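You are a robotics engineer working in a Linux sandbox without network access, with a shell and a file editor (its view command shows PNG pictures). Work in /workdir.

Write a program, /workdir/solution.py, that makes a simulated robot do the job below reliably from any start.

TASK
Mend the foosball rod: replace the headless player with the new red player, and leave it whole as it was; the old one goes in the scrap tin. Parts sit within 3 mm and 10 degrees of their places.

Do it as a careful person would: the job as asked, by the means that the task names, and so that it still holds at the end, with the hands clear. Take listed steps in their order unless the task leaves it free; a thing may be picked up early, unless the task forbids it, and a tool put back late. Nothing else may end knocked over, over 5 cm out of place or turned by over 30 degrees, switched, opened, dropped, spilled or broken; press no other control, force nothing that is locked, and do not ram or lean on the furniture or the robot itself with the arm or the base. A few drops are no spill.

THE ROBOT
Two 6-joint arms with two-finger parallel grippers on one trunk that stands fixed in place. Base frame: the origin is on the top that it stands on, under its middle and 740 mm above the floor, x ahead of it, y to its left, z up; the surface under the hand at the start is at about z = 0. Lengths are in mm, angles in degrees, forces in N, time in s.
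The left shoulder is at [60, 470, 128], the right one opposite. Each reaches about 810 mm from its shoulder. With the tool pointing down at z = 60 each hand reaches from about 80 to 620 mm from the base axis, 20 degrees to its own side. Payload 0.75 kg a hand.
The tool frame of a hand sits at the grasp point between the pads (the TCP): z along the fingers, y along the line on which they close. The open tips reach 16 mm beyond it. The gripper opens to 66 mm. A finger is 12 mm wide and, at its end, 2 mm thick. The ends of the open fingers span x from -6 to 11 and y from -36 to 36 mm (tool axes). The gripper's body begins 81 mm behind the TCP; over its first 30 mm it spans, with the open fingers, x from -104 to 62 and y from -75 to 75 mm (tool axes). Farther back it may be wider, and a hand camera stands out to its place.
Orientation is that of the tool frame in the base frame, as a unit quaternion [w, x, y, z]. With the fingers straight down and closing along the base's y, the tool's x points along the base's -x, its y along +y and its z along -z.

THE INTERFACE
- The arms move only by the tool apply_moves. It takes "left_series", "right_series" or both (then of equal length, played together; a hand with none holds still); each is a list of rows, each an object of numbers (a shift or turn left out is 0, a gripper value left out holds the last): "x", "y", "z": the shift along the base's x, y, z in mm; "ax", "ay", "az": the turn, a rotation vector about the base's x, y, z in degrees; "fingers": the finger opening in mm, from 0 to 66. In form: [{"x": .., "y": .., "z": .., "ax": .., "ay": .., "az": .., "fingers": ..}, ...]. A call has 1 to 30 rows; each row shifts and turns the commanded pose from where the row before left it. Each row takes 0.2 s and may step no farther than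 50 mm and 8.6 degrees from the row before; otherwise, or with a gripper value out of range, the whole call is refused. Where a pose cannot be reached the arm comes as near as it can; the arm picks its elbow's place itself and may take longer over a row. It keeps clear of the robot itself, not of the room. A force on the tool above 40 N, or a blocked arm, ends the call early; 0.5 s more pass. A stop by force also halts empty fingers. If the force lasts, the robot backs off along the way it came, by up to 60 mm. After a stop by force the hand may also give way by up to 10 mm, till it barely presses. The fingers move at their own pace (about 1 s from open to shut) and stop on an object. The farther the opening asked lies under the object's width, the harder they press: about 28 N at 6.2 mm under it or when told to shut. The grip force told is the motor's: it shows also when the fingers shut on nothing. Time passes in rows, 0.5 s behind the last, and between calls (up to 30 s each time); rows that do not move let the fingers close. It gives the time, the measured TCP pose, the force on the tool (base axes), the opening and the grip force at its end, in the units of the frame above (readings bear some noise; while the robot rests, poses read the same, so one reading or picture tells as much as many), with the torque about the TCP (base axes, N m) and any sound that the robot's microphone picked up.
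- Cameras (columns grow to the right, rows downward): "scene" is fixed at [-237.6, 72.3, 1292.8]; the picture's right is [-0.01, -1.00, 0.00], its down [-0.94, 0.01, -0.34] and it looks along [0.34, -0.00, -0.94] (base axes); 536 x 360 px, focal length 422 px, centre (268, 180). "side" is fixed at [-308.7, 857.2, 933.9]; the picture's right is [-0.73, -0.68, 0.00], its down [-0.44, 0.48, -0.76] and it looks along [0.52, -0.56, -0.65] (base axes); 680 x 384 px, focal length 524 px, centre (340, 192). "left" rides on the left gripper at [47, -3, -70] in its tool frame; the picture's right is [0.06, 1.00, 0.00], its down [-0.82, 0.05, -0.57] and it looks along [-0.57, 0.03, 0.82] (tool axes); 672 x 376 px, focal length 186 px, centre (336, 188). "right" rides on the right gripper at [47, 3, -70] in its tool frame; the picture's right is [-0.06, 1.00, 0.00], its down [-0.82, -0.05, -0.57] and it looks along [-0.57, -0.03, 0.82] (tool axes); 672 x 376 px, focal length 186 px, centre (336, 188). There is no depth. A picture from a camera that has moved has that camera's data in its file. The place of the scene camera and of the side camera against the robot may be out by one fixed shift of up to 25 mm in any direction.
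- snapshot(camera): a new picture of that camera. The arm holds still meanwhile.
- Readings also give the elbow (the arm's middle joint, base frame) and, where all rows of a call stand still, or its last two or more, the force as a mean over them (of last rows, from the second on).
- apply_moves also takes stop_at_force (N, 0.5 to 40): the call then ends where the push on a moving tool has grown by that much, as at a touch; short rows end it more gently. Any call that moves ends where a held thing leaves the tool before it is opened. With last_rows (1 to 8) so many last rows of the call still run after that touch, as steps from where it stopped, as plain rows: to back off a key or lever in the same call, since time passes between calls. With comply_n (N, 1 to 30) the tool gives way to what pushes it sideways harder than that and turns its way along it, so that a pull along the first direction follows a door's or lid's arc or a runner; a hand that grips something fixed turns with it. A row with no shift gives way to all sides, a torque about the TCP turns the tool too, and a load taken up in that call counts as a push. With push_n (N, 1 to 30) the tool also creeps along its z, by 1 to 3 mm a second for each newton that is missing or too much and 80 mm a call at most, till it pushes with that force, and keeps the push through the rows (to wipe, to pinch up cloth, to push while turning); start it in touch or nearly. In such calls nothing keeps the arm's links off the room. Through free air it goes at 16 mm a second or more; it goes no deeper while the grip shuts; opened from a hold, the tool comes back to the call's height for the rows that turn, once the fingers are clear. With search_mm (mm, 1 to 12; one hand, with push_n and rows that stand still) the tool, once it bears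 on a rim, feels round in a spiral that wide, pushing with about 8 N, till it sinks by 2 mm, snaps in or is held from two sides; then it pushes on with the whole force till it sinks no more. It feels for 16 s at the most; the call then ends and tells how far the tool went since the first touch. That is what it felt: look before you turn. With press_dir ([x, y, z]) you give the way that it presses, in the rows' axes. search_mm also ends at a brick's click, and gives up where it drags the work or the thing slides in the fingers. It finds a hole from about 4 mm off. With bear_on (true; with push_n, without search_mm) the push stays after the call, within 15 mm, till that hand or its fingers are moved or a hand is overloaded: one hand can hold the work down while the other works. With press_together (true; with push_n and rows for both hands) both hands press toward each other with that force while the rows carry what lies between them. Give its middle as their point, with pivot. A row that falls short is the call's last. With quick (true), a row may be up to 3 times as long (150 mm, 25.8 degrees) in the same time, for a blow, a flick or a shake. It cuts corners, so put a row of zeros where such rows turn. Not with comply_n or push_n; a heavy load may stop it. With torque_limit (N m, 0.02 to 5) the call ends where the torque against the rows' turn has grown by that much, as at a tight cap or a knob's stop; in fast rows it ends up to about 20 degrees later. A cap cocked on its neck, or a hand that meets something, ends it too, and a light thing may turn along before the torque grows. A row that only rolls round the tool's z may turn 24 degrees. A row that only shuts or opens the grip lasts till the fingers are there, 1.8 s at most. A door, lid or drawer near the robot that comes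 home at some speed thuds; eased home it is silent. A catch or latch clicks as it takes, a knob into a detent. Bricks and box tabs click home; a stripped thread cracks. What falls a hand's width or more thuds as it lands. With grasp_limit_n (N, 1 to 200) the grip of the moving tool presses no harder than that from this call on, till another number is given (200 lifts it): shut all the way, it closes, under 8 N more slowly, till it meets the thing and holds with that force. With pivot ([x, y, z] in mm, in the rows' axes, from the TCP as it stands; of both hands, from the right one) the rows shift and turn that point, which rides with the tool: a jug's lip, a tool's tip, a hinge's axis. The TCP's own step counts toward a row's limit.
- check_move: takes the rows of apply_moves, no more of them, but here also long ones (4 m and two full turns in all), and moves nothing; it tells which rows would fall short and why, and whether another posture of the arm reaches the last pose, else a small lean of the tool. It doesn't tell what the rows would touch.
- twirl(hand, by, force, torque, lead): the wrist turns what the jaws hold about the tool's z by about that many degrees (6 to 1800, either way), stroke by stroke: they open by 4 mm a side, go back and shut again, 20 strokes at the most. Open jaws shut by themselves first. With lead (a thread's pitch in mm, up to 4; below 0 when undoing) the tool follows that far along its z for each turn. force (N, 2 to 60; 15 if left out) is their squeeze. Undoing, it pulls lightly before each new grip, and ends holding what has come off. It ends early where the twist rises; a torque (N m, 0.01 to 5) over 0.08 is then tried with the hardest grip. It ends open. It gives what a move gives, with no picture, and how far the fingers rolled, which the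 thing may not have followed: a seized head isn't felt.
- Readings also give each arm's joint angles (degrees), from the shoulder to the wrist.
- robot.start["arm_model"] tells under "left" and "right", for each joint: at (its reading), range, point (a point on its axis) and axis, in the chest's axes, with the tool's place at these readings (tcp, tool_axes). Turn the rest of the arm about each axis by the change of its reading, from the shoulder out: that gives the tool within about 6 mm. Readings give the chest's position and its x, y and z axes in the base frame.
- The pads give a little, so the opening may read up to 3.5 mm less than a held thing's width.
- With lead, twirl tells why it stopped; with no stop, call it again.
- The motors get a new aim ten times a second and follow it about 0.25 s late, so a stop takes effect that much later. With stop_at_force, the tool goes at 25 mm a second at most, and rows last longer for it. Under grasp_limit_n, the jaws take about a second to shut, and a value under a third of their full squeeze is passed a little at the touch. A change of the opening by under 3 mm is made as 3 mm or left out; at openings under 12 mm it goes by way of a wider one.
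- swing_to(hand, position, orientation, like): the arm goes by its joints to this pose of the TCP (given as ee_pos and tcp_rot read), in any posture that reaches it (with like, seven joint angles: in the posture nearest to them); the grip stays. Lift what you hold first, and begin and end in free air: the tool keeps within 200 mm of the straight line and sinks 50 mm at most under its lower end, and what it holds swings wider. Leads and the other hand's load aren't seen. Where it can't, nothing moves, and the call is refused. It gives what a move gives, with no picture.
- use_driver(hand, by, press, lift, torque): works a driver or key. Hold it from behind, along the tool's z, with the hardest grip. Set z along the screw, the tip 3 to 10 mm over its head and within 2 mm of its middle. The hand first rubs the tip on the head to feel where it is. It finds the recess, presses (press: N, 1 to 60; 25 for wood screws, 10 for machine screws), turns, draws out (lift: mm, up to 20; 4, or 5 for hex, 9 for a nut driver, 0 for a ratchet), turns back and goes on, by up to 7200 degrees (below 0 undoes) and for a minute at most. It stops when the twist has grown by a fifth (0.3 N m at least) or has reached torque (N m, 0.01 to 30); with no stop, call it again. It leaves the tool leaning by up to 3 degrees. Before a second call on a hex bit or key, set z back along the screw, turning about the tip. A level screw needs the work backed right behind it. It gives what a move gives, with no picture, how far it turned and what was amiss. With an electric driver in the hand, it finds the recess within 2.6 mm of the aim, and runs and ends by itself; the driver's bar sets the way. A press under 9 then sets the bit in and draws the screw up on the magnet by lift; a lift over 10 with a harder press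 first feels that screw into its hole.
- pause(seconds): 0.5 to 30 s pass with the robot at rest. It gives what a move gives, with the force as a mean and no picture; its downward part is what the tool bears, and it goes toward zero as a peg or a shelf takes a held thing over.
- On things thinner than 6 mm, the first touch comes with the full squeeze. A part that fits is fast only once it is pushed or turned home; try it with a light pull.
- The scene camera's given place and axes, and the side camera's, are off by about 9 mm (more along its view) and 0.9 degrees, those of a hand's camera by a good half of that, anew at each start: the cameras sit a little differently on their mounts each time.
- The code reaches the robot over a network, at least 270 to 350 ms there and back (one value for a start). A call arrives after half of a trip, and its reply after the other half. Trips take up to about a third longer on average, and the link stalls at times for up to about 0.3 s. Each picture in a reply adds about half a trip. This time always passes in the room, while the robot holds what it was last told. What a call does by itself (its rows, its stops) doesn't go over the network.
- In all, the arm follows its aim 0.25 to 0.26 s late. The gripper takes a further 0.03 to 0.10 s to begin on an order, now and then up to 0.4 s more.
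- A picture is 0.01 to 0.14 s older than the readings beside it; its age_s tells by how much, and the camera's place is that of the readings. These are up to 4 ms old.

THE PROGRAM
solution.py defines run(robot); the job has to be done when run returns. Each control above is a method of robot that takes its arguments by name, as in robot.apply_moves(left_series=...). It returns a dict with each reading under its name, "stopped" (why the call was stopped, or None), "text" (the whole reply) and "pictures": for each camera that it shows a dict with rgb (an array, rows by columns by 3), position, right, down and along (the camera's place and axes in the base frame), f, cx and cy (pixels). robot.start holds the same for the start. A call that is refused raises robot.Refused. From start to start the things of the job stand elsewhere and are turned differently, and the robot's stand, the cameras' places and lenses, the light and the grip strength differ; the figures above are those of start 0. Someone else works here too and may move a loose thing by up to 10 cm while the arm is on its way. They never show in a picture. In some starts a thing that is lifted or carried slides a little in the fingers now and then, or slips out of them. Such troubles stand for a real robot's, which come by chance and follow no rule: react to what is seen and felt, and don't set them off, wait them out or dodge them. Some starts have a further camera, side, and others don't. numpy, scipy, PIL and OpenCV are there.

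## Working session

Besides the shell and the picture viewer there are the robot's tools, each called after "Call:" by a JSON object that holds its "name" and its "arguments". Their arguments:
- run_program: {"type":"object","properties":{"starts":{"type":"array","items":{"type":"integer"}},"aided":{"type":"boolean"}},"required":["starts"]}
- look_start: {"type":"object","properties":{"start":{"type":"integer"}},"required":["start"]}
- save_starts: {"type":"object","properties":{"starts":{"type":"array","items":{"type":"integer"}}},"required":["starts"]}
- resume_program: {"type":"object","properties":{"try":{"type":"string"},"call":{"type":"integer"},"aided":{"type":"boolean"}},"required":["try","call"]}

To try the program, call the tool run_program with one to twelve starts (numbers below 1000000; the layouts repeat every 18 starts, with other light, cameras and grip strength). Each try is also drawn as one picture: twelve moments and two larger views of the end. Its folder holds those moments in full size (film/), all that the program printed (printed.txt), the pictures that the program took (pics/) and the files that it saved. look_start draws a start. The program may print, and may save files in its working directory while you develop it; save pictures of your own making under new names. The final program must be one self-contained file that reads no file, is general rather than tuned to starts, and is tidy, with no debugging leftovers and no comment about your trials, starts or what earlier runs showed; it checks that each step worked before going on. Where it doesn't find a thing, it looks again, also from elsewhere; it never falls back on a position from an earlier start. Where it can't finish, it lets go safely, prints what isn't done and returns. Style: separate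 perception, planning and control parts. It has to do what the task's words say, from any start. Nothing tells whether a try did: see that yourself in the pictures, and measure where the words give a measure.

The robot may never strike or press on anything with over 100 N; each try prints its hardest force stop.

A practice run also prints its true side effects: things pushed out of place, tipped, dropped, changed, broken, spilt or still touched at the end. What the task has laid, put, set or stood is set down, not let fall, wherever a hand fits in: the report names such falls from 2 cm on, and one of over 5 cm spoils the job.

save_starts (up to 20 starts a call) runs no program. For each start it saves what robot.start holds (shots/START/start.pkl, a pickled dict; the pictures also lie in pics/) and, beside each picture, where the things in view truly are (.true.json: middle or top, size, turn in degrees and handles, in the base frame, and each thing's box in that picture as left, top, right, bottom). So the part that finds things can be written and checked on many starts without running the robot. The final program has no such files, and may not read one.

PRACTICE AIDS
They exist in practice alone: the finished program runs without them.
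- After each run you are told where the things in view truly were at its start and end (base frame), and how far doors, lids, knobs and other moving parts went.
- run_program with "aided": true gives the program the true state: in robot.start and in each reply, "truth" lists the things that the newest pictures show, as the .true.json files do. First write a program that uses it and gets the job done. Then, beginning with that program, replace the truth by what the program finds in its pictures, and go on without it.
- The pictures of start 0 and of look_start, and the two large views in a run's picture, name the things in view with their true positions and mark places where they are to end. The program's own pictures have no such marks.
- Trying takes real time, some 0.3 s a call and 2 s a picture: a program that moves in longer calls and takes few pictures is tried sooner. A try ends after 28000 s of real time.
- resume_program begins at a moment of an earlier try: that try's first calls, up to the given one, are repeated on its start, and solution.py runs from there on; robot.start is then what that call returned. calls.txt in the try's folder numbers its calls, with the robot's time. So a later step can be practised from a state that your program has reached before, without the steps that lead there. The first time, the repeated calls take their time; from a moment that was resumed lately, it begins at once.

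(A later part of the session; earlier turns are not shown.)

```bash
cd /workdir; ls; wc -l src/*; cat dev/build.sh; cat src/a_geom.py
```

```text
dev
pics
runs
shots
show_truth.py
solution.py
src
src_old
src_v1
start0
  186 src/a_geom.py
  181 src/b_shapes.py
  428 src/c_vision.py
  246 src/d_world.py
  311 src/e_plan.py
  204 src/f_control.py
  366 src/g_job.py
 1922 total
#!/bin/bash
cd /workdir
cat src/[a-g]_*.py > /tmp/plain.py
if [ "$1" = plain ]; then cp /tmp/plain.py solution.py; else cat /tmp/plain.py dev/wrap.py > solution.py; fi
python3 -c "import ast;ast.parse(open('/workdir/solution.py').read())" && wc -l solution.py
"""Mend the foosball rod: swap the headless player for the new one.

Lengths are in mm and angles in degrees; poses are 4 x 4 matrices.
"""
import itertools
from contextlib import suppress
from functools import partial

import cv2
import numpy as np
from scipy.linalg import block_diag
from scipy.sparse.csgraph import dijkstra
from scipy.spatial import ConvexHull
from scipy.spatial.transform import Rotation


class Setback(Exception):
    """A step has not worked, and may be tried again."""


class NoWay(Setback):
    """The arm cannot get to a pose, and has not moved."""


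class Trouble(Exception):
    """The job cannot be finished."""


RANDOM = np.random.default_rng(0)


# ======================================================================
# Geometry
# ======================================================================

UP = np.array([0.0, 0.0, 1.0])


def pose(p=(0, 0, 0), R=None):
    T = np.eye(4)
    T[:3, 3] = p
    if R is not None:
        T[:3, :3] = R
    return T


def inv(T):
    return pose(-T[:3, :3].T @ T[:3, 3], T[:3, :3].T)


def apply(T, points):
    return np.asarray(points, float) @ T[:3, :3].T + T[:3, 3]


def rot(vector):
    return Rotation.from_rotvec(np.array(vector, float), degrees=True).as_matrix()


def rotvec(R):
    return Rotation.from_matrix(R).as_rotvec(degrees=True)


def spin(angle):
    return rot([0, 0, angle])


def turn_between(a, b):
    """The shortest turn, as a rotation vector, from one direction to another."""
    axis = np.cross(a, b)
    angle = np.degrees(np.arctan2(norm(axis), np.dot(a, b)))
    return angle * (axis / norm(axis) if norm(axis) > 1e-9 else np.array([1.0, 0.0, 0.0]))


def wrap(angle):
    return (angle + 180.0) % 360.0 - 180.0


def heading(vector):
    return float(np.degrees(np.arctan2(vector[1], vector[0])))


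def norm(vector):
    return float(np.linalg.norm(vector))


def shifted(T, shift):
    return pose(T[:3, 3] + shift, T[:3, :3])


def raised(T, height):
    return shifted(T, height * UP)


def backed(T, height):
    """The tool's pose after it has drawn back along its fingers, till it is so much higher."""
    return shifted(T, T[:3, 2] * height / T[2, 2])


def at_height(T, z):
    return raised(T, z - T[2, 3])


def apart(a, b):
    """The distance between two points, seen from above."""
    return norm(a[:2] - b[:2])


def step_between(A, B):
    """The shift and the turn, in the outer axes, that take pose A to pose B."""
    return np.r_[B[:3, 3] - A[:3, 3], rotvec(B[:3, :3] @ A[:3, :3].T)]


def stepped(T, step):
    return pose(T[:3, 3] + step[:3], rot(step[3:]) @ T[:3, :3])


def motion_about(frame, step):
    """The motion that shifts and turns frame by a step in its own axes."""
    return frame @ pose(step[:3], rot(step[3:])) @ inv(frame)


def cross_matrix(v):
    return np.array([[0, -v[2], v[1]], [v[2], 0, -v[0]], [-v[1], v[0], 0]])


def tool_axes(yaw, lean=0.0, roll=0.0):
    """Fingers down, the camera looking towards yaw; the tips lean that way, and roll to its left."""
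    return spin(yaw) @ rot([roll, -lean, 0]) @ np.diag([-1.0, 1.0, -1.0])


class Kinematics:
    """The six working joints of one arm, in the base frame."""

    JOINTS = [0, 1, 3, 4, 5, 6]

    def __init__(self, model, chest):
        self.zero = np.array(model["at"])[self.JOINTS]
        self.limits = np.array(model["range"])[self.JOINTS]
        self.points = apply(chest, np.array(model["point"])[self.JOINTS])
        axes = np.array(model["axis"])[self.JOINTS] @ chest[:3, :3].T
        self.axes = axes / np.linalg.norm(axes, axis=1, keepdims=True)
        tool = Rotation.from_matrix(np.array(model["tool_axes"]).T).as_matrix()
        self.tool = chest @ pose(model["tcp"], tool)
        self.shoulder, elbow, wrist = self.points[[1, 2, 4]]
        self.wrist = apply(inv(self.tool), wrist)
        self.reach = 0.98 * (norm(elbow - self.shoulder) + norm(wrist - elbow))

    def chain(self, q):
        """The tool's pose, its Jacobian (per degree) and a point of each joint."""
        turns = Rotation.from_rotvec(self.axes * (q - self.zero)[:, None], degrees=True)
        T, axes, points = np.eye(4), [], []
        for axis, point, R in zip(self.axes, self.points, turns.as_matrix()):
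            axes.append(T[:3, :3] @ axis)
            points.append(apply(T, point))
            T = T @ pose(point - R @ point, R)
        T = T @ self.tool
        axes, points = np.array(axes), np.array(points)
        return T, np.vstack([np.radians(np.cross(axes, T[:3, 3] - points)).T, axes.T]), points

    def forward(self, q):
        return self.chain(q)[0]

    def inverse(self, T, seed):
        """The joint angles near seed that give pose T, or None."""
        q = np.array(seed, float)
        for _ in range(40):
            now, J, _ = self.chain(q)
            miss = step_between(now, T)
            if np.abs(miss).max() < 0.002:
                return q
            change = np.linalg.solve(J.T @ J + 1e-5 * np.eye(6), J.T @ miss)
            q += change * min(1.0, 20.0 / np.abs(change).max())
        return None

    def solve(self, T):
        """The joint angles for pose T with the elbow up, well within their ranges, or None."""
        out = apply(T, self.wrist) - self.shoulder
        if norm(out) > self.reach:
            return None
        roll = wrap(heading(T[:3, 1]) - 90 - heading(out))
        q = self.inverse(T, [heading(out) * self.axes[0, 2], 0, 80, 0, 90, roll * self.axes[5, 2]])
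        return q if q is not None and self.margin(q) > 6 and q[4] > 8 else None

    def margin(self, q):
        """How far the nearest joint is from the end of its range."""
        return float(np.minimum(q - self.limits[:, 0], self.limits[:, 1] - q).min())
```

```bash
cd /workdir; cat src/e_plan.py
```

```text
# ======================================================================
# Planning
# ======================================================================

PALM = np.array([[(-21, -76, -111), (21, 76, -81)], [(21, -25, -100), (62, 25, -74)],
                 [(-40, -27, -145), (20, 27, -92)], [(-106, -30, -148), (-52, 30, -103)],
                 [(-36, -36, -236), (36, 36, -138)]], float)
PALM_CORNERS = np.vstack([lattice(*box.T) for box in PALM])
HOVER = 55.0  # from how high over its place the hand comes down to the table


def hand_boxes(gap):
    """The hand as boxes in the tool's frame, each a low and a high corner."""
    finger = [(6, 5, 2, TIP), (11, 11, -14, 2), (19, 21, -36, -14), (26, 29, -81, -36)]
    return np.vstack([PALM, [np.sort([(-x, side * gap / 2, low), (x, side * (gap / 2 + y), high)], axis=0)
                             for x, y, low, high in finger for side in (-1, 1)]])


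def lowest_finger(T, gap):
    return min(apply(T, (WEDGE + [0, gap / 2, 0]) * [1, side, 1])[:, 2].min() for side in (-1, 1))


def from_boxes(points, boxes):
    out = np.abs(points[:, None] - boxes.mean(axis=1)) - (boxes[:, 1] - boxes[:, 0]) / 2
    return np.linalg.norm(np.maximum(out, 0), axis=2).min(axis=1)


def from_segment(points, a, b):
    along = np.clip((points - a) @ (b - a) / ((b - a) @ (b - a)), 0, 1)
    return np.linalg.norm(points - a - along[:, None] * (b - a), axis=1)


class Space:
    """Tells how much room the arm has among the things, at one opening and with one load."""

    def __init__(self, kin, obstacles, gap, held=None):
        self.kin, self.obstacles, self.boxes, self.held = kin, obstacles, hand_boxes(gap), held
        x, y, _ = kin.shoulder
        plate = [(x + 85 * np.cos(a), y + 85 * np.sin(a), 0, 18) for a in np.arange(24) * np.pi / 12]
        column = [(x, y, z, 52) for z in range(20, 140, 25)]
        mast = [(0, 0, z, 52 if z < 110 else 26) for z in range(20, 620, 25)]
        self.own = np.array(plate + column + mast, float)

    def room(self, T, q):
        shoulder, elbow, wrist = self.kin.chain(q)[2][[1, 2, 4]]
        links = min(from_segment(self.obstacles, *link).min() for link in ((shoulder, elbow), (elbow, wrist))) - 42
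        near = self.obstacles[np.linalg.norm(self.obstacles - apply(T, -100 * UP), axis=1) < 215]
        balls = np.vstack([np.c_[near, np.ones(len(near))], self.own,
                           np.c_[np.linspace(shoulder, elbow, 8), np.full(8, 28.0)]])
        points = apply(inv(T), balls[:, :3])
        distance = from_boxes(points, self.boxes)
        if self.held is not None:
            load = from_boxes(apply(inv(self.held.in_hand), points), self.held.kind.box[None])
            distance = np.minimum(distance, load)
        return min(links, (distance - balls[:, 3]).min(), apply(T, PALM_CORNERS)[:, 2].min(), 60.0)

    def room_at(self, T):
        q = self.kin.solve(T)
        return -1.0 if q is None else self.room(T, q)

    def room_down_to(self, T):
        """The least room on the way along the fingers down to pose T."""
        least = 60.0
        for share in (0, 1, 0.3, 0.6):
            least = min(least, self.room_at(backed(T, share * HOVER)))
            if least <= 0:
                break
        return least

    def route(self, start, q_start, goal):
        """Joint angles, the last for pose goal, between which the arm can sweep freely."""
        q_goal = self.kin.solve(goal)
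        if q_goal is None or self.room(goal, q_goal) <= 0:
            raise NoWay("a pose is out of the arm's reach")
        ends = [(start[:3, 3], self.room(start, q_start)), (goal[:3, 3], self.room(goal, q_goal))]
        floor = min(start[2, 3], goal[2, 3], 85) - 3

        def free(a, b, slope):
            for q in np.linspace(a, b, int(self.way(a, b) / 14) + 2):
                T = self.kin.forward(q)
                need = min(28, *(room - 2 + slope * norm(T[:3, 3] - end) for end, room in ends))
                if T[2, 3] < floor or self.room(T, q) < need:
                    return False
            return True

        if free(q_start, q_goal, 0.25):
            return [q_goal]
        for slope in (0.25, 0.1, 0.03):
            nodes = np.array([q_start, q_goal, *self.stopovers(q_start, q_goal)])
            cost, checked = self.way(nodes[:, None], nodes) + 40, set()
            for _ in range(150):
                before = dijkstra(cost, indices=1, return_predecessors=True)[1]
                if before[0] < 0:
                    break
                chain = [0]
                while chain[-1] != 1:
                    chain.append(before[chain[-1]])
                for i, j in zip(chain, chain[1:]):
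                    if (i, j) not in checked and not free(nodes[i], nodes[j], slope):
                        cost[i, j] = cost[j, i] = np.inf
                        break
                    checked.add((i, j))
                else:
                    return list(nodes[chain[1:]])
        raise NoWay("there is no free way for the arm")

    @staticmethod
    def way(a, b):
        """About how far the hand moves between two sets of joint angles."""
        return np.linalg.norm((a - b) * [7, 7, 6, 3, 3, 2], axis=-1)

    def stopovers(self, q_start, q_goal):
        """Roomy postures above, beside and between the two ends of a way."""
        poses = [at_height(self.kin.forward(q), z) for q in (q_start, q_goal) for z in (110, 200, 270, 300, 330)]
        for share in np.clip(RANDOM.uniform(-0.6, 1.6, 70), 0, 1):
            T = self.kin.forward(q_start + share * (q_goal - q_start))
            T = shifted(T, [*RANDOM.uniform(-110, 110, 2), 0])
            poses.append(at_height(T, RANDOM.uniform(min(T[2, 3], 300), 345)))
        postures = [(T, self.kin.solve(T)) for T in poses]
        return [q for T, q in postures if q is not None and self.room(T, q) > 22]


class Grip:
    """A way to take a part at a point. With a twist, the closing fingers turn the part by that much."""

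    def __init__(self, part, point, axes, width, spare=22.0, twist=0.0):
        self.width, self.gap, self.twist = width, width + spare + abs(twist) / 2, twist
        self.pose = pose(point, spin(twist) @ axes) @ pose(-PINCH * UP)
        self.on_part = inv(part.pose) @ self.pose
        self.across = part.pose[:3, :3].T @ axes[:, 1]

    def closed(self, H):
        """The pose H of the part in the hand, once the fingers have centred and straightened it."""
        pinch = apply(H @ self.on_part, PINCH * UP)
        turn = rot(turn_between(H[:3, :3] @ self.across, [0, 1, 0]))
        return pose(pinch * [1, 0, 1], turn) @ pose(-pinch) @ H


def slant(kind, bore):
    """The angle by which a hand has to lean for a part to stand upright, if its bore lies so in the tool's frame."""
    angle = norm(turn_between(bore, -UP))
    return min(angle, 180 - angle) if kind.reversible else angle


class Planner:
    """Chooses grips, places and lookouts for one arm."""

    def __init__(self, kin, bench):
        self.kin, self.bench = kin, bench

    def space(self, gap, but=None):
        return Space(self.kin, self.bench.obstacles(but), gap, None if but else self.bench.held())

    def outward(self, spot):
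        return heading(spot - self.kin.shoulder)

    def distance(self, spot):
        return apart(spot, self.kin.shoulder)

    def facing(self):
        """The hand's yaw for work on the rod."""
        yaw = heading(self.bench.stand[:3, 0])
        return yaw if abs(wrap(yaw - self.outward(self.bench.stand[:3, 3]))) < 90 else wrap(yaw + 180)

    def over_rod(self, T):
        """Pose T, raised so far that the palm stays over the end of the rod."""
        end = apply(self.bench.stand, lattice((-4, 4), (-4, 4), (ROD_TOP - 20, ROD_TOP)))
        while from_boxes(apply(inv(T), end), PALM).min() < 2:
            T = raised(T, 0.5)
        return T

    def at_rod(self, part, z):
        """The pose of the hand that holds a part on the rod's axis at height z."""
        place, hand = raised(self.bench.stand, z), inv(part.in_hand)
        turn = self.facing() + 90 - heading((place @ hand)[:3, 1]) if part.kind.round else 0
        return place @ pose(R=spin(turn)) @ hand

    def suits_rod(self, kind, H):
        """Whether a part that has pose H in the hand can go on the rod without a new grip."""
        yaw = heading((self.bench.stand @ inv(H))[:3, 1]) - 90
        return slant(kind, H[:3, 2]) < 10 and (kind.round or abs(wrap(yaw - self.facing())) < 45)

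    # ---- Taking

    def grip_options(self, part):
        """All ways to take a loose part."""
        kind, bore, middle = part.kind, part.pose[:3, 2], part.middle()
        if abs(bore[2]) > 0.7:
            point = np.r_[middle[:2], part.heights()[0] + kind.pinch]
            yaws = self.facing() + np.arange(0, 360, 30) if kind.round else heading(part.pose[:3, 0]) + np.r_[0, 180]
            return [Grip(part, point, tool_axes(yaw, lean), kind.width, twist=twist) for yaw in yaws
                    for lean in (0, 15, -15, 28, -28, 42, -38) for twist in ([0] if kind.round else [0, 20, -20])]
        if kind.round:
            return [Grip(part, middle, tool_axes(heading(bore) + turn, lean), kind.width)
                    for turn in (0, 180) for lean in (45, 38, -38, -30, 20, 0)]
        yaws = heading(part.pose[:3, 0]) + np.r_[0, 180]
        grips = [Grip(part, middle, tool_axes(yaw, lean), kind.height) for yaw in yaws for lean in (0, 25, -25)]
        if kind is PLAYER:
            head = apply(part.pose, HEAD)
            grips += [Grip(part, head, tool_axes(yaw, 0, roll), 18.4, 10) for yaw in yaws for roll in (12, -12)]
        return grips

    def awkwardness(self, part, grip):
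        H = inv(grip.on_part)
        tilt = slant(part.kind, H[:3, 2]) if part.for_rod else norm(turn_between(grip.pose[:3, 2], -UP))
        yaw = wrap(heading(grip.pose[:3, 1]) - 90 - self.outward(part.middle()))
        regrasp = part.for_rod and not self.suits_rod(part.kind, grip.closed(H))
        return 10 * regrasp + tilt / 4 + abs(yaw) / 35 + abs(grip.twist) / 2.5

    def grips(self, part, limit=np.inf):
        """The grips for a part that have room and are less awkward than limit, the handiest first."""
        if part.place == "rod":
            grip = Grip(part, apply(part.pose, part.kind.pinch * UP), tool_axes(self.facing()), part.kind.width)
            grip.pose = self.over_rod(grip.pose)
            return [grip] if self.kin.solve(at_height(grip.pose, ROD_TOP + 50)) is not None else []
        options = [(self.awkwardness(part, grip), grip) for grip in self.grip_options(part)]
        floor, ranked = part.heights()[0], []
        for cost, grip in sorted(options, key=lambda option: option[0]):
            if cost < limit and lowest_finger(grip.pose, grip.gap) > floor + 1:
                room = self.space(grip.gap, but=part).room_down_to(grip.pose)
                if room > 4:
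                    ranked.append((cost + 2 * max(0.0, 14 - room), grip))
                    ranked.sort(key=lambda entry: entry[0])
                    limit = min(limit, ranked[0][0] + 4)
        return [grip for cost, grip in ranked if cost < limit]

    # ---- Setting down

    def stances(self, part):
        """Leans of the hand at which a held part comes to rest when let go: upright first, if it is for the rod."""
        kind, R = part.kind, part.in_hand[:3, :3]
        turns = [turn_between(up, -UP) for up in kind.ups(R, -UP)]
        for turn in turns if part.for_rod else sorted(turns, key=norm):
            for shortfall in (0, 8, 15, 22, 28):
                lean = rot(turn * max(0.0, 1 - shortfall / max(norm(turn), 1e-9)))
                T = kind.resting(np.zeros(3), tool_axes(0) @ lean @ R) @ inv(part.in_hand)
                if T[2, 2] < -0.6 and lowest_finger(T, part.grip.gap) > 0.5 and apply(T, PALM_CORNERS)[:, 2].min() > 13:
                    yield lean
                    break

    def spots(self, part, taker):
        """Bare spots on the table near the vice, handy for this arm and for the taker, the best first."""
        bench, vice = self.bench, self.bench.stand[:3, 3]
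        loose = [other.middle() for other in bench.parts("loose")]
        shunned = [(other, 105) for other in loose] + [(np.zeros(3), 200), (self.kin.shoulder, 200)]
        if taker is self:
            shunned.append(((vice + bench.tin[:3, 3]) / 2, 140))  # kept for handing over

        def cost(spot):
            crowding = sum(max(0.0, radius - apart(spot, other)) for other, radius in shunned)
            stretch = max(abs(planner.distance(spot) - 360) for planner in (self, taker))
            return bench.from_rod(spot) + stretch + 1.5 * crowding + 150 * (1 - bench.bare_share(spot, 110))

        spots = [vice + [x, y, 0] for x, y in lattice(*[range(-300, 301, 25)] * 2) if 100 < np.hypot(x, y) < 300]
        spots = [spot for spot in spots if bench.bare_share(spot, 35 if part.kind.round else 65) > 0.95
                 and max(self.distance(spot), taker.distance(spot)) < 570
                 and all(apart(spot, other) > 60 for other in bench.taken + loose)]
        return sorted(spots, key=cost)[:40]

    def parking(self, part, taker):
        """The pose at which to let a held part go on the table, such that the taker gets a good grip on it."""
        kind, space, spots = part.kind, self.space(part.grip.gap), self.spots(part, taker)
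        turns = sorted(range(-150, 181, 30), key=abs)
        for lean in self.stances(part):
            for (least, limit), spot, turn in itertools.product(((24, 3), (12, 9), (8, np.inf)), spots, turns):
                R = tool_axes(self.facing() + turn) @ lean @ part.in_hand[:3, :3]
                T, lying = kind.resting(spot, R), part.for_rod and R[2, 2] < 0.7
                if (space.room_down_to(T @ inv(part.in_hand)) > least
                        and taker.grips(Part(part.name, kind, kind.settled(spot, R), "loose"), limit + 22 * lying)):
                    return T
        raise Trouble(f"there is no room on the table for the {part.name}")

    def scrapping(self, part):
        """The pose at which to let a held part go on the floor of the tin."""
        kind, space, tin = part.kind, self.space(part.grip.gap), self.bench.tin
        lean, options = next(self.stances(part), np.eye(3)), []
        for turn, x in itertools.product(range(-90, 91, 15), (0, -15, 15)):
            R = tool_axes(self.outward(tin[:3, 3]) + turn) @ lean @ part.in_hand[:3, :3]
            T = kind.resting(apply(tin, [x, 0, TIN_FLOOR]) - R @ (kind.box.mean(axis=0) - kind.middle) * [1, 1, 0], R)
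            options.append((min(space.room_down_to(T @ inv(part.in_hand)), 16) - abs(turn) / 45 - abs(x) / 10, T))
        merit, T = max(options, key=lambda option: option[0])
        if merit < 4:
            raise Setback("the hand finds no room at the scrap tin")
        return T

    # ---- Looking

    def lookout(self, target, yaws, heights):
        """A pose from which the camera looks down on target, or None."""
        space, outward = self.space(66), self.outward(target)
        for back, yaw, z in itertools.product((30, 110, 200, 280), yaws, heights):
            for way in (yaw, yaw + np.clip(wrap(outward - yaw), -40, 40)):
                T = pose([*(target - spin(way) @ [back, 0, 0])[:2], z], tool_axes(yaw))
                if back < z + 100 and space.room_at(T) > 25:
                    return T
        return None

    def lookouts(self, targets, heights, turns=(0,)):
        """Lookouts on these places, from each of these sides."""
        for target, turn in itertools.product(targets, turns):
            T = self.lookout(target, self.outward(target) + turn + np.array([0, 30, -30, 70, -70]), heights)
            if T is not None:
                yield T

    def all_over(self):
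        """Places that cover the table within reach."""
        inward = -np.sign(self.kin.shoulder[1])
        fans = ((270, (100, 55, 10)), (480, (-15, 15, 45, 75, 100)))
        return [self.kin.shoulder + spin(inward * angle) @ [out, 0, 0] for out, angles in fans for angle in angles]
```

```bash
cd /workdir; cat src/f_control.py
```

```text
# ======================================================================
# Control
# ======================================================================

class Friction:
    """Learns by how much each joint stays behind its aim, as it rises and as it falls."""

    USUAL = np.array([[0.2, 0.3, 0.1, 0.4, 0.5, 0.3], [-0.2, -1.8, -1.0, -0.4, -0.2, -0.3]])
    SPREAD = np.array([0.15, 0.7, 0.6, 0.25, 0.3, 0.2])
    NOISE = np.array([0.12, 0.15, 0.15, 0.2, 0.17, 0.2])

    def __init__(self):
        self.notes = [np.zeros((0, 6)) for _ in range(6)]

    @staticmethod
    def place(q):
        return q[[1, 2, 4]] / 30.0

    def learn(self, q, way, lag, run):
        for j in np.flatnonzero(way):
            usual = self.USUAL[int(way[j] < 0), j]
            note = [*self.place(q), way[j], lag[j] - usual, self.NOISE[j] * (1 if run[j] > 0.6 else 1.8)]
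            self.notes[j] = np.vstack([self.notes[j][-59:], note])

    def lead(self, q):
        lead = self.USUAL.copy()
        for j, notes in enumerate(self.notes):
            asked = np.array([[*self.place(q), way] for way in (1, -1)])
            both = np.vstack([asked, notes[:, :4]])
            near = np.exp(-0.5 * ((both[:, None, :3] - both[:, :3]) ** 2).sum(axis=2))
            K = self.SPREAD[j] ** 2 * (0.5 + 0.5 * near) * (0.7 + 0.3 * np.outer(both[:, 3], both[:, 3]))
            if len(notes):
                lead[:, j] += K[:2, 2:] @ np.linalg.solve(K[2:, 2:] + np.diag(notes[:, 5] ** 2), notes[:, 4])
        return lead


class Arm:
    """Moves one arm in the frame of its own readings, with each joint's aim leading by its friction."""

    STICKS = np.array([0.0, 0.0, 0.0, 0.4, 0.2, 0.6])

    def __init__(self, robot, side):
        self.robot, self.side = robot, side
        start = robot.start
        chest = pose(start["chest position"], np.array(start["chest axes"]).T)
        self.kin, self.friction = Kinematics(start["arm_model"][side], chest), Friction()
        self.sounds = ""
        self.note(start)
        self.aim = self.pose.copy()

    def note(self, reply):
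        w, x, y, z = reply[self.side + "_tcp_rot"]
        self.gap = reply[self.side + "_finger_gap"]
        self.force = np.array(reply[self.side + "_wrist_force"])
        self.sounds += str(reply.get("heard") or "")
        self.q = np.array(reply[self.side + "_joint angles"])[Kinematics.JOINTS]
        self.locate(pose(reply[self.side + "_ee_pos"], Rotation.from_quat([x, y, z, w]).as_matrix()))

    def locate(self, T):
        self.pose = T
        q = self.kin.inverse(T, self.q)
        if q is not None:
            self.q = q

    def send(self, aims, fingers=None, rest=0, **options):
        """Plays a series of aims, a row each."""
        rows = []
        for aim in aims:
            step = step_between(self.aim, aim)
            count = max(1, int(np.ceil(max(norm(step[:3]) / 49, norm(step[3:]) / 8.4))))
            rows += [dict(zip(("x", "y", "z", "ax", "ay", "az"), map(float, step / count))) for _ in range(count)]
            self.aim = aim
        rows += [{"x": 0.0} for _ in range(rest)]
        if fingers is not None:
            rows[0]["fingers"] = float(fingers)
        for first in range(0, len(rows), 30):
            reply = self.robot.apply_moves(**{self.side + "_series": rows[first:first + 30]}, **options)
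            self.note(reply)
            if reply["stopped"]:
                self.aim, self.friction = self.pose.copy(), Friction()
                raise Setback(f"the arm stopped: {reply['stopped']}")

    def follow(self, path, learn=True, **options):
        """Runs through the joint angles of path, one set a row."""
        q_aim = self.kin.inverse(self.aim, self.q)
        q_aim = self.q.copy() if q_aim is None else q_aim
        leads = np.linspace(self.friction.lead(path[0]), self.friction.lead(path[-1]), len(path))
        last, way, run, aims = self.q.copy(), np.zeros(6), np.zeros(6), []
        for q, lead in zip(path, leads):
            change = q - last
            moves = (np.abs(change) > 0.04) | (change * way > 0)
            run = np.where(moves, np.abs(change) + run * (change * way > 0), run)
            way, last = np.where(moves, np.sign(change), way), np.where(moves, q, last)
            q_aim = np.where(moves, q + np.where(way > 0, lead[0], lead[1]), q_aim)
            aims.append(self.kin.forward(q_aim))
        self.send(aims, rest=1, **options)
        if learn:
            self.friction.learn(self.q, way, q_aim - self.q, run)

    @staticmethod
    def shares(rows, ease):
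        """The shares of a way that is so many rows long at which its rows end."""
        ends = [rows - left for left in ((0.6, 0.2) if ease else ()) if left < 0.7 * rows] + [rows]
        return np.r_[np.linspace(0, ends[0], int(np.ceil(ends[0])) + 1)[1:-1], ends] / rows

    def line(self, goal, pace, **options):
        """Goes straight to a pose, at most pace mm a row. Wrist joints that would only stick are left alone."""
        step, q, path = step_between(self.pose, goal), self.q, []
        poses = [stepped(self.pose, step * share)
                 for share in self.shares(max(norm(step[:3]) / pace, norm(step[3:]) / 7, 0.01), pace > 6)]
        for T in poses:
            q = self.kin.inverse(T, q)
            if q is None or self.kin.margin(q) < 1:
                raise NoWay("a pose is out of the arm's reach")
            path.append(q)
        idle = np.abs(np.array(path) - self.q).max(axis=0) < self.STICKS
        for q, T in zip(path, poses):
            q[idle] = self.q[idle]
            now, J, _ = self.kin.chain(q)
            q[:3] += np.linalg.solve(J[:3, :3], T[:3, 3] - now[:3, 3])
        self.follow(path, **options)

    def sweep(self, postures, **options):
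        """Goes by its joints through these postures, slowing at each."""
        path, last = [], self.q
        for q in postures:
            poses = [self.kin.forward(between) for between in np.linspace(last, q, 9)]
            steps = np.array([step_between(a, b) for a, b in zip(poses, poses[1:])])
            rows = 8 * (np.linalg.norm(steps.reshape(-1, 2, 3), axis=2) / [38, 7.5]).max()
            path += [last + (q - last) * share for share in self.shares(max(rows, 0.01), True)]
            last = q
        self.follow(path, **options)


class Hand:
    """Moves the hand in the true frame."""

    def __init__(self, arm, calibration, planner):
        self.arm, self.calibration, self.planner, self.bench = arm, calibration, planner, planner.bench

    def pose(self):
        return self.calibration.true(self.arm.pose, self.arm.q)

    def miss(self, goal):
        return self.pose()[:3, 3] - goal[:3, 3]

    def move(self, goal, pace=20.0, **options):
        options.setdefault("learn", not self.threaded())
        self.arm.line(self.calibration.reading(goal, self.arm.q)[0], pace, **options)

    def travel(self, goal, fingers=None):
        """Goes to a pose by a free way."""
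        kin, start = self.arm.kin, self.pose()
        q = kin.inverse(start, self.arm.q)
        route = self.planner.space(max(self.arm.gap, fingers or 0)).route(start, self.arm.q if q is None else q, goal)
        self.arm.sweep([self.calibration.reading(kin.forward(q), q)[1] for q in route], fingers=fingers)

    def threaded(self):
        """Whether the hand holds a part that is on the rod."""
        held = self.bench.held()
        if held is None:
            return False
        mouth = (self.pose() @ held.in_hand)[:3, 3]
        return self.bench.from_rod(mouth) < 8 and mouth[2] < ROD_TOP

    def rise(self):
        """Draws back till fingers and load are over the rod, or over the parts on the table."""
        now, held = self.pose(), self.bench.held()
        tips = apply(now, TIP * UP)
        lowest = tips[2] if held is None else apply(now @ held.in_hand, held.kind.corners)[:, 2].min()
        at_rod = self.bench.from_rod(tips) < 30
        height = (ROD_TOP + (22 if held else 30) if at_rod else HOVER) - lowest
        if height < 8:
            return
        goal, pace = (raised if at_rod else backed)(now, height), 12 if self.threaded() else 20
        for extra in (0, 15, 30):
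            self.move(raised(goal, extra), pace)
            if self.miss(goal)[2] > -12:
                return
        raise Setback("the hand is stuck")

    def touch_down(self, goal, deepest):
        """Lowers the hand to a pose, and below it till it bears on something."""
        self.move(raised(goal, 7), 14)
        for z in np.r_[2.0, np.arange(-1.5, -deepest - 0.1, -2.5)]:
            self.move(raised(goal, z), 4, learn=False)
            if z < 0 and self.miss(goal)[2] - z > 1.8:
                break

    def press(self, top, steps, sound):
        """Presses straight down on what it touches at pose top, harder at each step, till it hears this sound."""
        for step in steps:
            if sound in self.arm.sounds or self.miss(top)[2] < -8:
                break
            drift = self.miss(top) * [1, 1, 0]
            self.arm.send([shifted(self.arm.aim, -step * UP - 0.5 * drift)], rest=1)

    def fingers(self, gap, squeeze=200.0):
        self.arm.send([], fingers=gap, rest=3, grasp_limit_n=squeeze)

    def holds(self):
        return self.arm.gap > 10.5
```

```bash
cd /workdir; cat src/g_job.py
```

```text
# ======================================================================
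# The job
# ======================================================================

class Worker:
    """One arm with its camera, and the steps that it can do."""

    HIGH, MIDDLE, LOW = (320, 290), (220, 290, 170), (130, 170, 230, 290)  # heights of lookouts

    def __init__(self, robot, side, bench):
        self.bench, self.arm = bench, Arm(robot, side)
        self.calibration = Calibration(self.arm.kin)
        self.eye = Eye(robot, self.arm, self.calibration, bench)
        self.planner = Planner(self.arm.kin, bench)
        self.hand = Hand(self.arm, self.calibration, self.planner)
        self.home, self.opening = pose(self.arm.kin.shoulder + [230, 0, 195], tool_axes(0)), 66.0

    def go_home(self):
        self.hand.travel(self.home, fingers=None if self.bench.held() else 66)

    # ---- Looking for things

    def visit(self, lookouts):
        """Stops at each of these lookouts that the arm can get to."""
        for lookout in lookouts:
            try:
                if lookout is not None:
                    self.hand.travel(lookout, fingers=None if self.bench.held() else 66)
                    yield lookout
            except NoWay:
                continue

    def find_stand(self, guesses, first):
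        """Looks at the stand from several sides, which calibrates the hand. Returns the pictures."""
        planner, eye, lower = self.planner, self.eye, () if first else (230, 170)
        lookouts = itertools.chain(planner.lookouts(guesses, self.HIGH + lower, (0, 40, -40)),
                                   planner.lookouts(planner.all_over(), self.HIGH))
        for _ in self.visit(lookouts):
            views = [eye.snapshot()]
            if eye.meet_stand(views[0], first):
                lookouts = (planner.lookout(self.bench.stand[:3, 3], [planner.facing() + turn], (z, 290, 230, 170))
                            for turn, z in ((-45, 300), (90, 320), (45, 295), (0, 285)))
                views += [eye.look(rough=True) for _ in self.visit(lookouts)]
                if sum(view.anchored for view in views[1:]) >= 2:
                    return views
                self.calibration.restart(self.bench.stand[:3, 3])
        raise Trouble("the rod is nowhere to be seen")

    def roam(self, last, spot):
        """Stops at lookouts round a place, where the fixed cameras hint at what spot finds, and all over."""
        planner = self.planner
        yield from self.visit(planner.lookouts(last, self.MIDDLE, (0, 80, -80)))
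        self.go_home()
        yield from self.visit(planner.lookouts(self.eye.hints(spot)[:4], self.MIDDLE))
        yield from self.visit(planner.lookouts(planner.all_over(), self.MIDDLE))

    def find_tin(self):
        last = [] if self.bench.tin is None else [self.bench.tin[:3, 3]]
        stops = self.roam(last, lambda view, others: [spot_tin(view, others)])
        return any(self.eye.see_tin([self.eye.look()]) for _ in stops)

    def find(self, part):
        """Looks for a lost part, on the rod too if it was lost there."""
        eye, bench, last = self.eye, self.bench, part.middle()
        by_rod, part.place = bench.from_rod(last) < 50, None
        lookouts = self.planner.lookouts([bench.stand[:3, 3]] if by_rod else [], self.HIGH[::-1], (-20, 50))
        stops = self.roam([last], lambda view, others: spot_parts(view, part.kind, others, bench.ground))
        for _ in itertools.chain(self.visit(lookouts), stops):
            view = eye.look()
            if by_rod and view.anchored and eye.see_topmost(view, part) or eye.see_anywhere([view], part):
                return True
        return False

    def examine(self, part):
        """Looks from close by at a part that was seen from afar."""
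        spot = part.middle()
        for _ in self.visit(self.planner.lookouts([spot], self.LOW, (0, 60))):
            if self.eye.see_anywhere([self.eye.look()], part) and apart(part.middle(), spot) < 30:
                part.doubtful = False
                return
        part.mirages.append(spot)
        if apart(part.middle(), spot) < 30:
            part.place = None

    # ---- Taking and letting go

    def take(self, part, grip):
        """Closes the fingers on a part."""
        hand, eye, kind = self.hand, self.eye, part.kind
        on_rod, planned, tips = part.place == "rod", part.pose, apply(grip.pose, TIP * UP)[2]

        def aim(first=False):
            view = eye.look()
            seen = eye.see_on_rod(view, part, [planned[2, 3]]) if on_rod else eye.see_in_place(view, part)
            if not seen and (first or not on_rod and eye.sees_bare(view, part.pose, kind)):
                part.place = None
                raise Setback("it is not where it was")
            change = step_between(planned, part.pose)
            if norm(change[:3]) > 14 or norm(change[3:]) > 12:
                raise Setback("it has moved")
            return grip.pose if on_rod else part.pose @ grip.on_part

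        self.opening = grip.gap
        part.failed_grips += 1
        hand.travel(backed(grip.pose, (ROD_TOP + 30 if on_rod else HOVER) - tips), fingers=grip.gap)
        goal = aim(first=True)
        if not on_rod:
            hand.move(backed(goal, part.heights()[1] + 5 - tips), 12)
            goal = aim()
        hand.move(goal, 12 if on_rod else 6)
        goal = aim()
        if norm(hand.miss(goal)) > 2.5:
            hand.move(goal, 4)
        if norm(hand.miss(goal)) > 4:
            raise Setback("the fingers do not get round it")
        in_hand = grip.closed(inv(hand.pose()) @ part.pose)
        if kind.reversible and in_hand[2, 2] > 0:
            in_hand = in_hand @ pose(kind.height * UP, rot([180, 0, 0]))
        hand.fingers(0, 7.0 if kind.soft and not on_rod else 200.0)
        if not (-10 if kind.soft else -3.5) < self.arm.gap - grip.width < 1.5:
            raise Setback("the fingers have missed it")
        part.grip, part.in_hand, part.place, part.failed_grips = grip, in_hand, "hand", 0
        eye.see_held(eye.snapshot(), part, just_taken=True)

    def check_held(self, view, part):
        """Makes sure that a part is still held, and tells whether the picture shows how."""
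        if not self.hand.holds():
            raise Setback("it has slipped out")
        return self.eye.see_held(view, part)

    def lift(self, part):
        self.hand.rise()
        seen = self.check_held(self.eye.look(), part)
        self.hand.rise()
        return seen

    def let_go(self, part):
        self.hand.fingers(self.opening)
        part.pose, part.place = self.hand.pose() @ part.in_hand, None
        self.hand.rise()

    def recover(self):
        """Finds out whether something is still held, and gets the hand into free air."""
        self.arm.send([], rest=2)
        held = self.bench.held()
        if held and not self.hand.holds():
            self.let_go(held)
        elif not held:
            self.hand.fingers(self.opening)
        self.hand.rise()

    # ---- Delivering: each of these tells whether the part has got there

    def set_down(self, part, T):
        self.hand.touch_down(T @ inv(part.in_hand), 10)
        self.let_go(part)
        part.pose, part.place = part.kind.settled(self.bench.ground(part.middle()), part.pose[:3, :3]), "loose"
        return self.eye.see_in_place(self.eye.look(), part) or self.find(part)

    def park(self, part, taker=None):
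        """Stands the held part on the table, for this arm or another to take again."""
        self.lift(part)
        T = self.planner.parking(part, (taker or self).planner)
        self.hand.travel(backed(T @ inv(part.in_hand), HOVER))
        view = self.eye.look()
        self.check_held(view, part)
        if not self.eye.sees_bare(view, T, part.kind):
            self.bench.taken.append(T[:3, 3])
            raise Setback("its place on the table is taken")
        return self.set_down(part, T) and part.place == "loose"

    def scrap(self, part):
        """Sets the held part down in the tin."""
        hand, eye, bench = self.hand, self.eye, self.bench
        self.lift(part)
        for height in (130, HOVER):
            T, tin = self.planner.scrapping(part), bench.tin
            hand.travel(backed(T @ inv(part.in_hand), height))
            view = eye.look()
            self.check_held(view, part)
            if not eye.see_tin([view]) and height > HOVER and not self.find_tin():
                raise Trouble("the scrap tin is nowhere to be seen")
        if apart(tin[:3, 3], bench.tin[:3, 3]) > 8:
            raise Setback("the tin has moved")
        found = self.set_down(part, T)
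        for _ in self.visit(self.planner.lookouts([bench.tin[:3, 3]], self.LOW)):
            if eye.see_tin([eye.look()]):
                break
        return found and bench.in_tin(part.middle())

    def fit(self, part):
        """Threads the held part on the rod and lowers it to its seat."""
        hand, eye, planner, seat = self.hand, self.eye, self.planner, self.bench.next_seat()
        self.arm.sounds = ""
        if not hand.threaded():
            if not (self.lift(part) and planner.suits_rod(part.kind, part.in_hand)):
                self.park(part)
                return False
            self.thread(part)
        goal = planner.over_rod(planner.at_rod(part, seat))
        hand.touch_down(goal, 1.5 + goal[2, 3] - planner.over_rod(raised(goal, -5))[2, 3])
        self.let_go(part)
        found = eye.see_topmost(eye.look(), part) or self.find(part)
        return found and part.place == "rod" and part.pose[2, 3] < seat + (8 if part.kind is CAP else 3)

    def thread(self, part):
        """Gets the end of the rod into the bore of the held part."""
        hand, eye, planner = self.hand, self.eye, self.planner
        hand.travel(planner.at_rod(part, ROD_TOP + 24))
        for attempt, (x, y) in enumerate([(0, 0), (0, 0), (0, 0), (1.2, 0), (-1.2, 0), (0, 1.2), (0, -1.2)]):
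            if not (self.check_held(eye.look(), part) and planner.suits_rod(part.kind, part.in_hand)):
                raise Setback("it has slid in the fingers")
            end = shifted(planner.at_rod(part, ROD_TOP), [x, y, 0])
            for z in (14, 8, 3):
                hand.move(raised(end, z), 4)
            if apart((hand.pose() @ part.in_hand)[:3, 3], (end @ part.in_hand)[:3, 3]) < min(1.4 + 0.3 * attempt, 2.2):
                for z in (-2, -5, -8):
                    hand.move(raised(end, z), 3, learn=False)
                    if hand.miss(end)[2] - z > 4:
                        break
                self.check_held(eye.snapshot(), part)
                if part.pose[2, 3] < ROD_TOP - 5 and self.bench.from_rod(part.pose[:3, 3]) < 5:
                    return
            hand.move(raised(end, 24), 8)
        raise Setback("it does not go on the rod")

    # ---- Finishing

    def press_home(self, cap):
        """Presses on the cap with the fingertips, and tells whether it has snapped on."""
        hand = self.hand
        if "snap" not in self.arm.sounds:
            place = raised(self.bench.stand, cap.pose[2, 3] + cap.kind.height)[:3, 3]
            top = pose(place, tool_axes(self.planner.facing())) @ pose(-TIP * UP)
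            hand.travel(raised(top, 22), fingers=8)
            self.eye.look()
            for z in (10, 4, 0):
                hand.move(raised(top, z), 4, learn=z > 0)
            hand.press(top, [3] * 15, "snap")
            hand.move(raised(top, 25), learn=False)
        return "snap" in self.arm.sounds

    def inspect(self):
        """Tells whether the rod looks whole."""
        lookouts = self.planner.lookouts([self.bench.stand[:3, 3]], self.HIGH, (30, -50, 70))
        return any(self.eye.look().anchored for _ in self.visit(lookouts))


class Job:
    """Strips the rod down to the headless player, scraps that, and builds the rod up with the new one."""

    def __init__(self, robot):
        sightings = [spot_stand(View(picture), WHOLE_ROD) for picture in robot.start["pictures"].values()]
        self.guesses = [seen.pose for seen in sorted(filter(None, sightings), key=lambda seen: -seen.merit)]
        bench = self.bench = Bench(self.guesses[0] if self.guesses else pose(-1000 * UP))
        self.workers = [Worker(robot, side, bench) for side in ("left", "right")]
        self.main = self.active = self.nearest(bench.stand[:3, 3])

        old = next(part for part in bench.stack if part.kind is HEADLESS)
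        above = bench.stack[bench.stack.index(old) + 1:]
        self.steps = [
            ("find the rod, the tin and the new player", self.survey),
            *((f"take the {part.name} off", partial(self.bring, part, Worker.park)) for part in reversed(above)),
            ("put the headless player in the tin", partial(self.bring, old, Worker.scrap)),
            *((f"put the {part.name} on", partial(self.bring, part, Worker.fit)) for part in [bench.new, *above]),
            ("press the cap home", lambda: self.use(self.main).press_home(above[-1])),
            ("check the rod", lambda: self.use(self.main).inspect())]

    def do(self):
        while self.steps:
            self.persist(*self.steps[0])
            self.steps.pop(0)

    def persist(self, name, step, attempts=14):
        """Repeats a step till it says that it is done, and gets the hand clear after each setback."""
        shaken = False
        for _ in range(attempts):
            try:
                if shaken:
                    self.active.recover()
                shaken = False
                if step():
                    return
            except Setback as setback:
                print(f"Trying again to {name}, as {setback}.")
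                shaken = True
        raise Trouble(f"the tries to {name} keep failing")

    def nearest(self, spot):
        return min(self.workers, key=lambda worker: worker.planner.distance(spot))

    def both(self, first):
        return sorted(self.workers, key=lambda worker: worker is not first)

    def use(self, worker):
        """Gets a worker ready, and the other one out of its way."""
        if worker is not self.active:
            self.active.go_home()
            self.active = worker
        if not worker.calibration.sights:
            worker.find_stand([self.bench.stand[:3, 3]], first=False)
        return worker

    def survey(self):
        bench, main = self.bench, self.main
        views = main.find_stand([guess[:3, 3] for guess in self.guesses], first=True)
        bench.move_stand(main.calibration.recentre() @ bench.stand)
        views = [main.eye.place_camera(view) for view in (*views, main.eye.first)]
        if not (main.eye.see_tin(views[:-1]) or any(self.use(worker).find_tin() for worker in self.both(main))):
            raise Trouble("the scrap tin is nowhere to be seen")
        bench.chart(views)
        main.eye.see_anywhere(views, bench.new)
        self.locate(bench.new, main)
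        return True

    def locate(self, part, worker):
        """Makes sure of where a part is, with this worker's camera if it reaches there."""
        for _ in range(10):
            if part.place is None:
                if not any(self.use(seeker).find(part) for seeker in self.both(self.active)):
                    break
            elif part.doubtful:
                spot = part.middle()
                self.use(worker if worker.planner.distance(spot) < 620 else self.nearest(spot)).examine(part)
            else:
                return
        raise Trouble(f"the {part.name} is nowhere to be seen")

    def bring(self, part, deliver):
        """Takes a part and delivers it. What only the other arm can reach, that one hands over on the table."""
        worker = self.main if part.for_rod else self.nearest(self.bench.tin[:3, 3])
        if part.place != "hand":
            self.locate(part, worker)
            for taker in self.both(worker if part.place == "loose" else self.main):
                grips = taker.planner.grips(part)
                if grips:
                    self.use(taker).take(part, grips[part.failed_grips % len(grips)])
                    break
            else:
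                raise Trouble(f"no hand has room to take the {part.name}")
        if self.active is worker:
            return deliver(worker, part)
        self.active.park(part, worker)
        return False

    def withdraw(self):
        """Sets down what is still held, and takes the hand away."""
        worker = self.active
        for step in (worker.park, worker.let_go):
            with suppress(Setback, Trouble):
                if self.bench.held():
                    step(self.bench.held())
        with suppress(Setback):
            worker.hand.rise()
            worker.go_home()


def run(robot):
    job = Job(robot)
    try:
        job.do()
    except (Trouble, robot.Refused) as trouble:
        print(f"Stopped, as {trouble}. Not done: {'; '.join(name for name, _ in job.steps)}.")
    job.withdraw()
```

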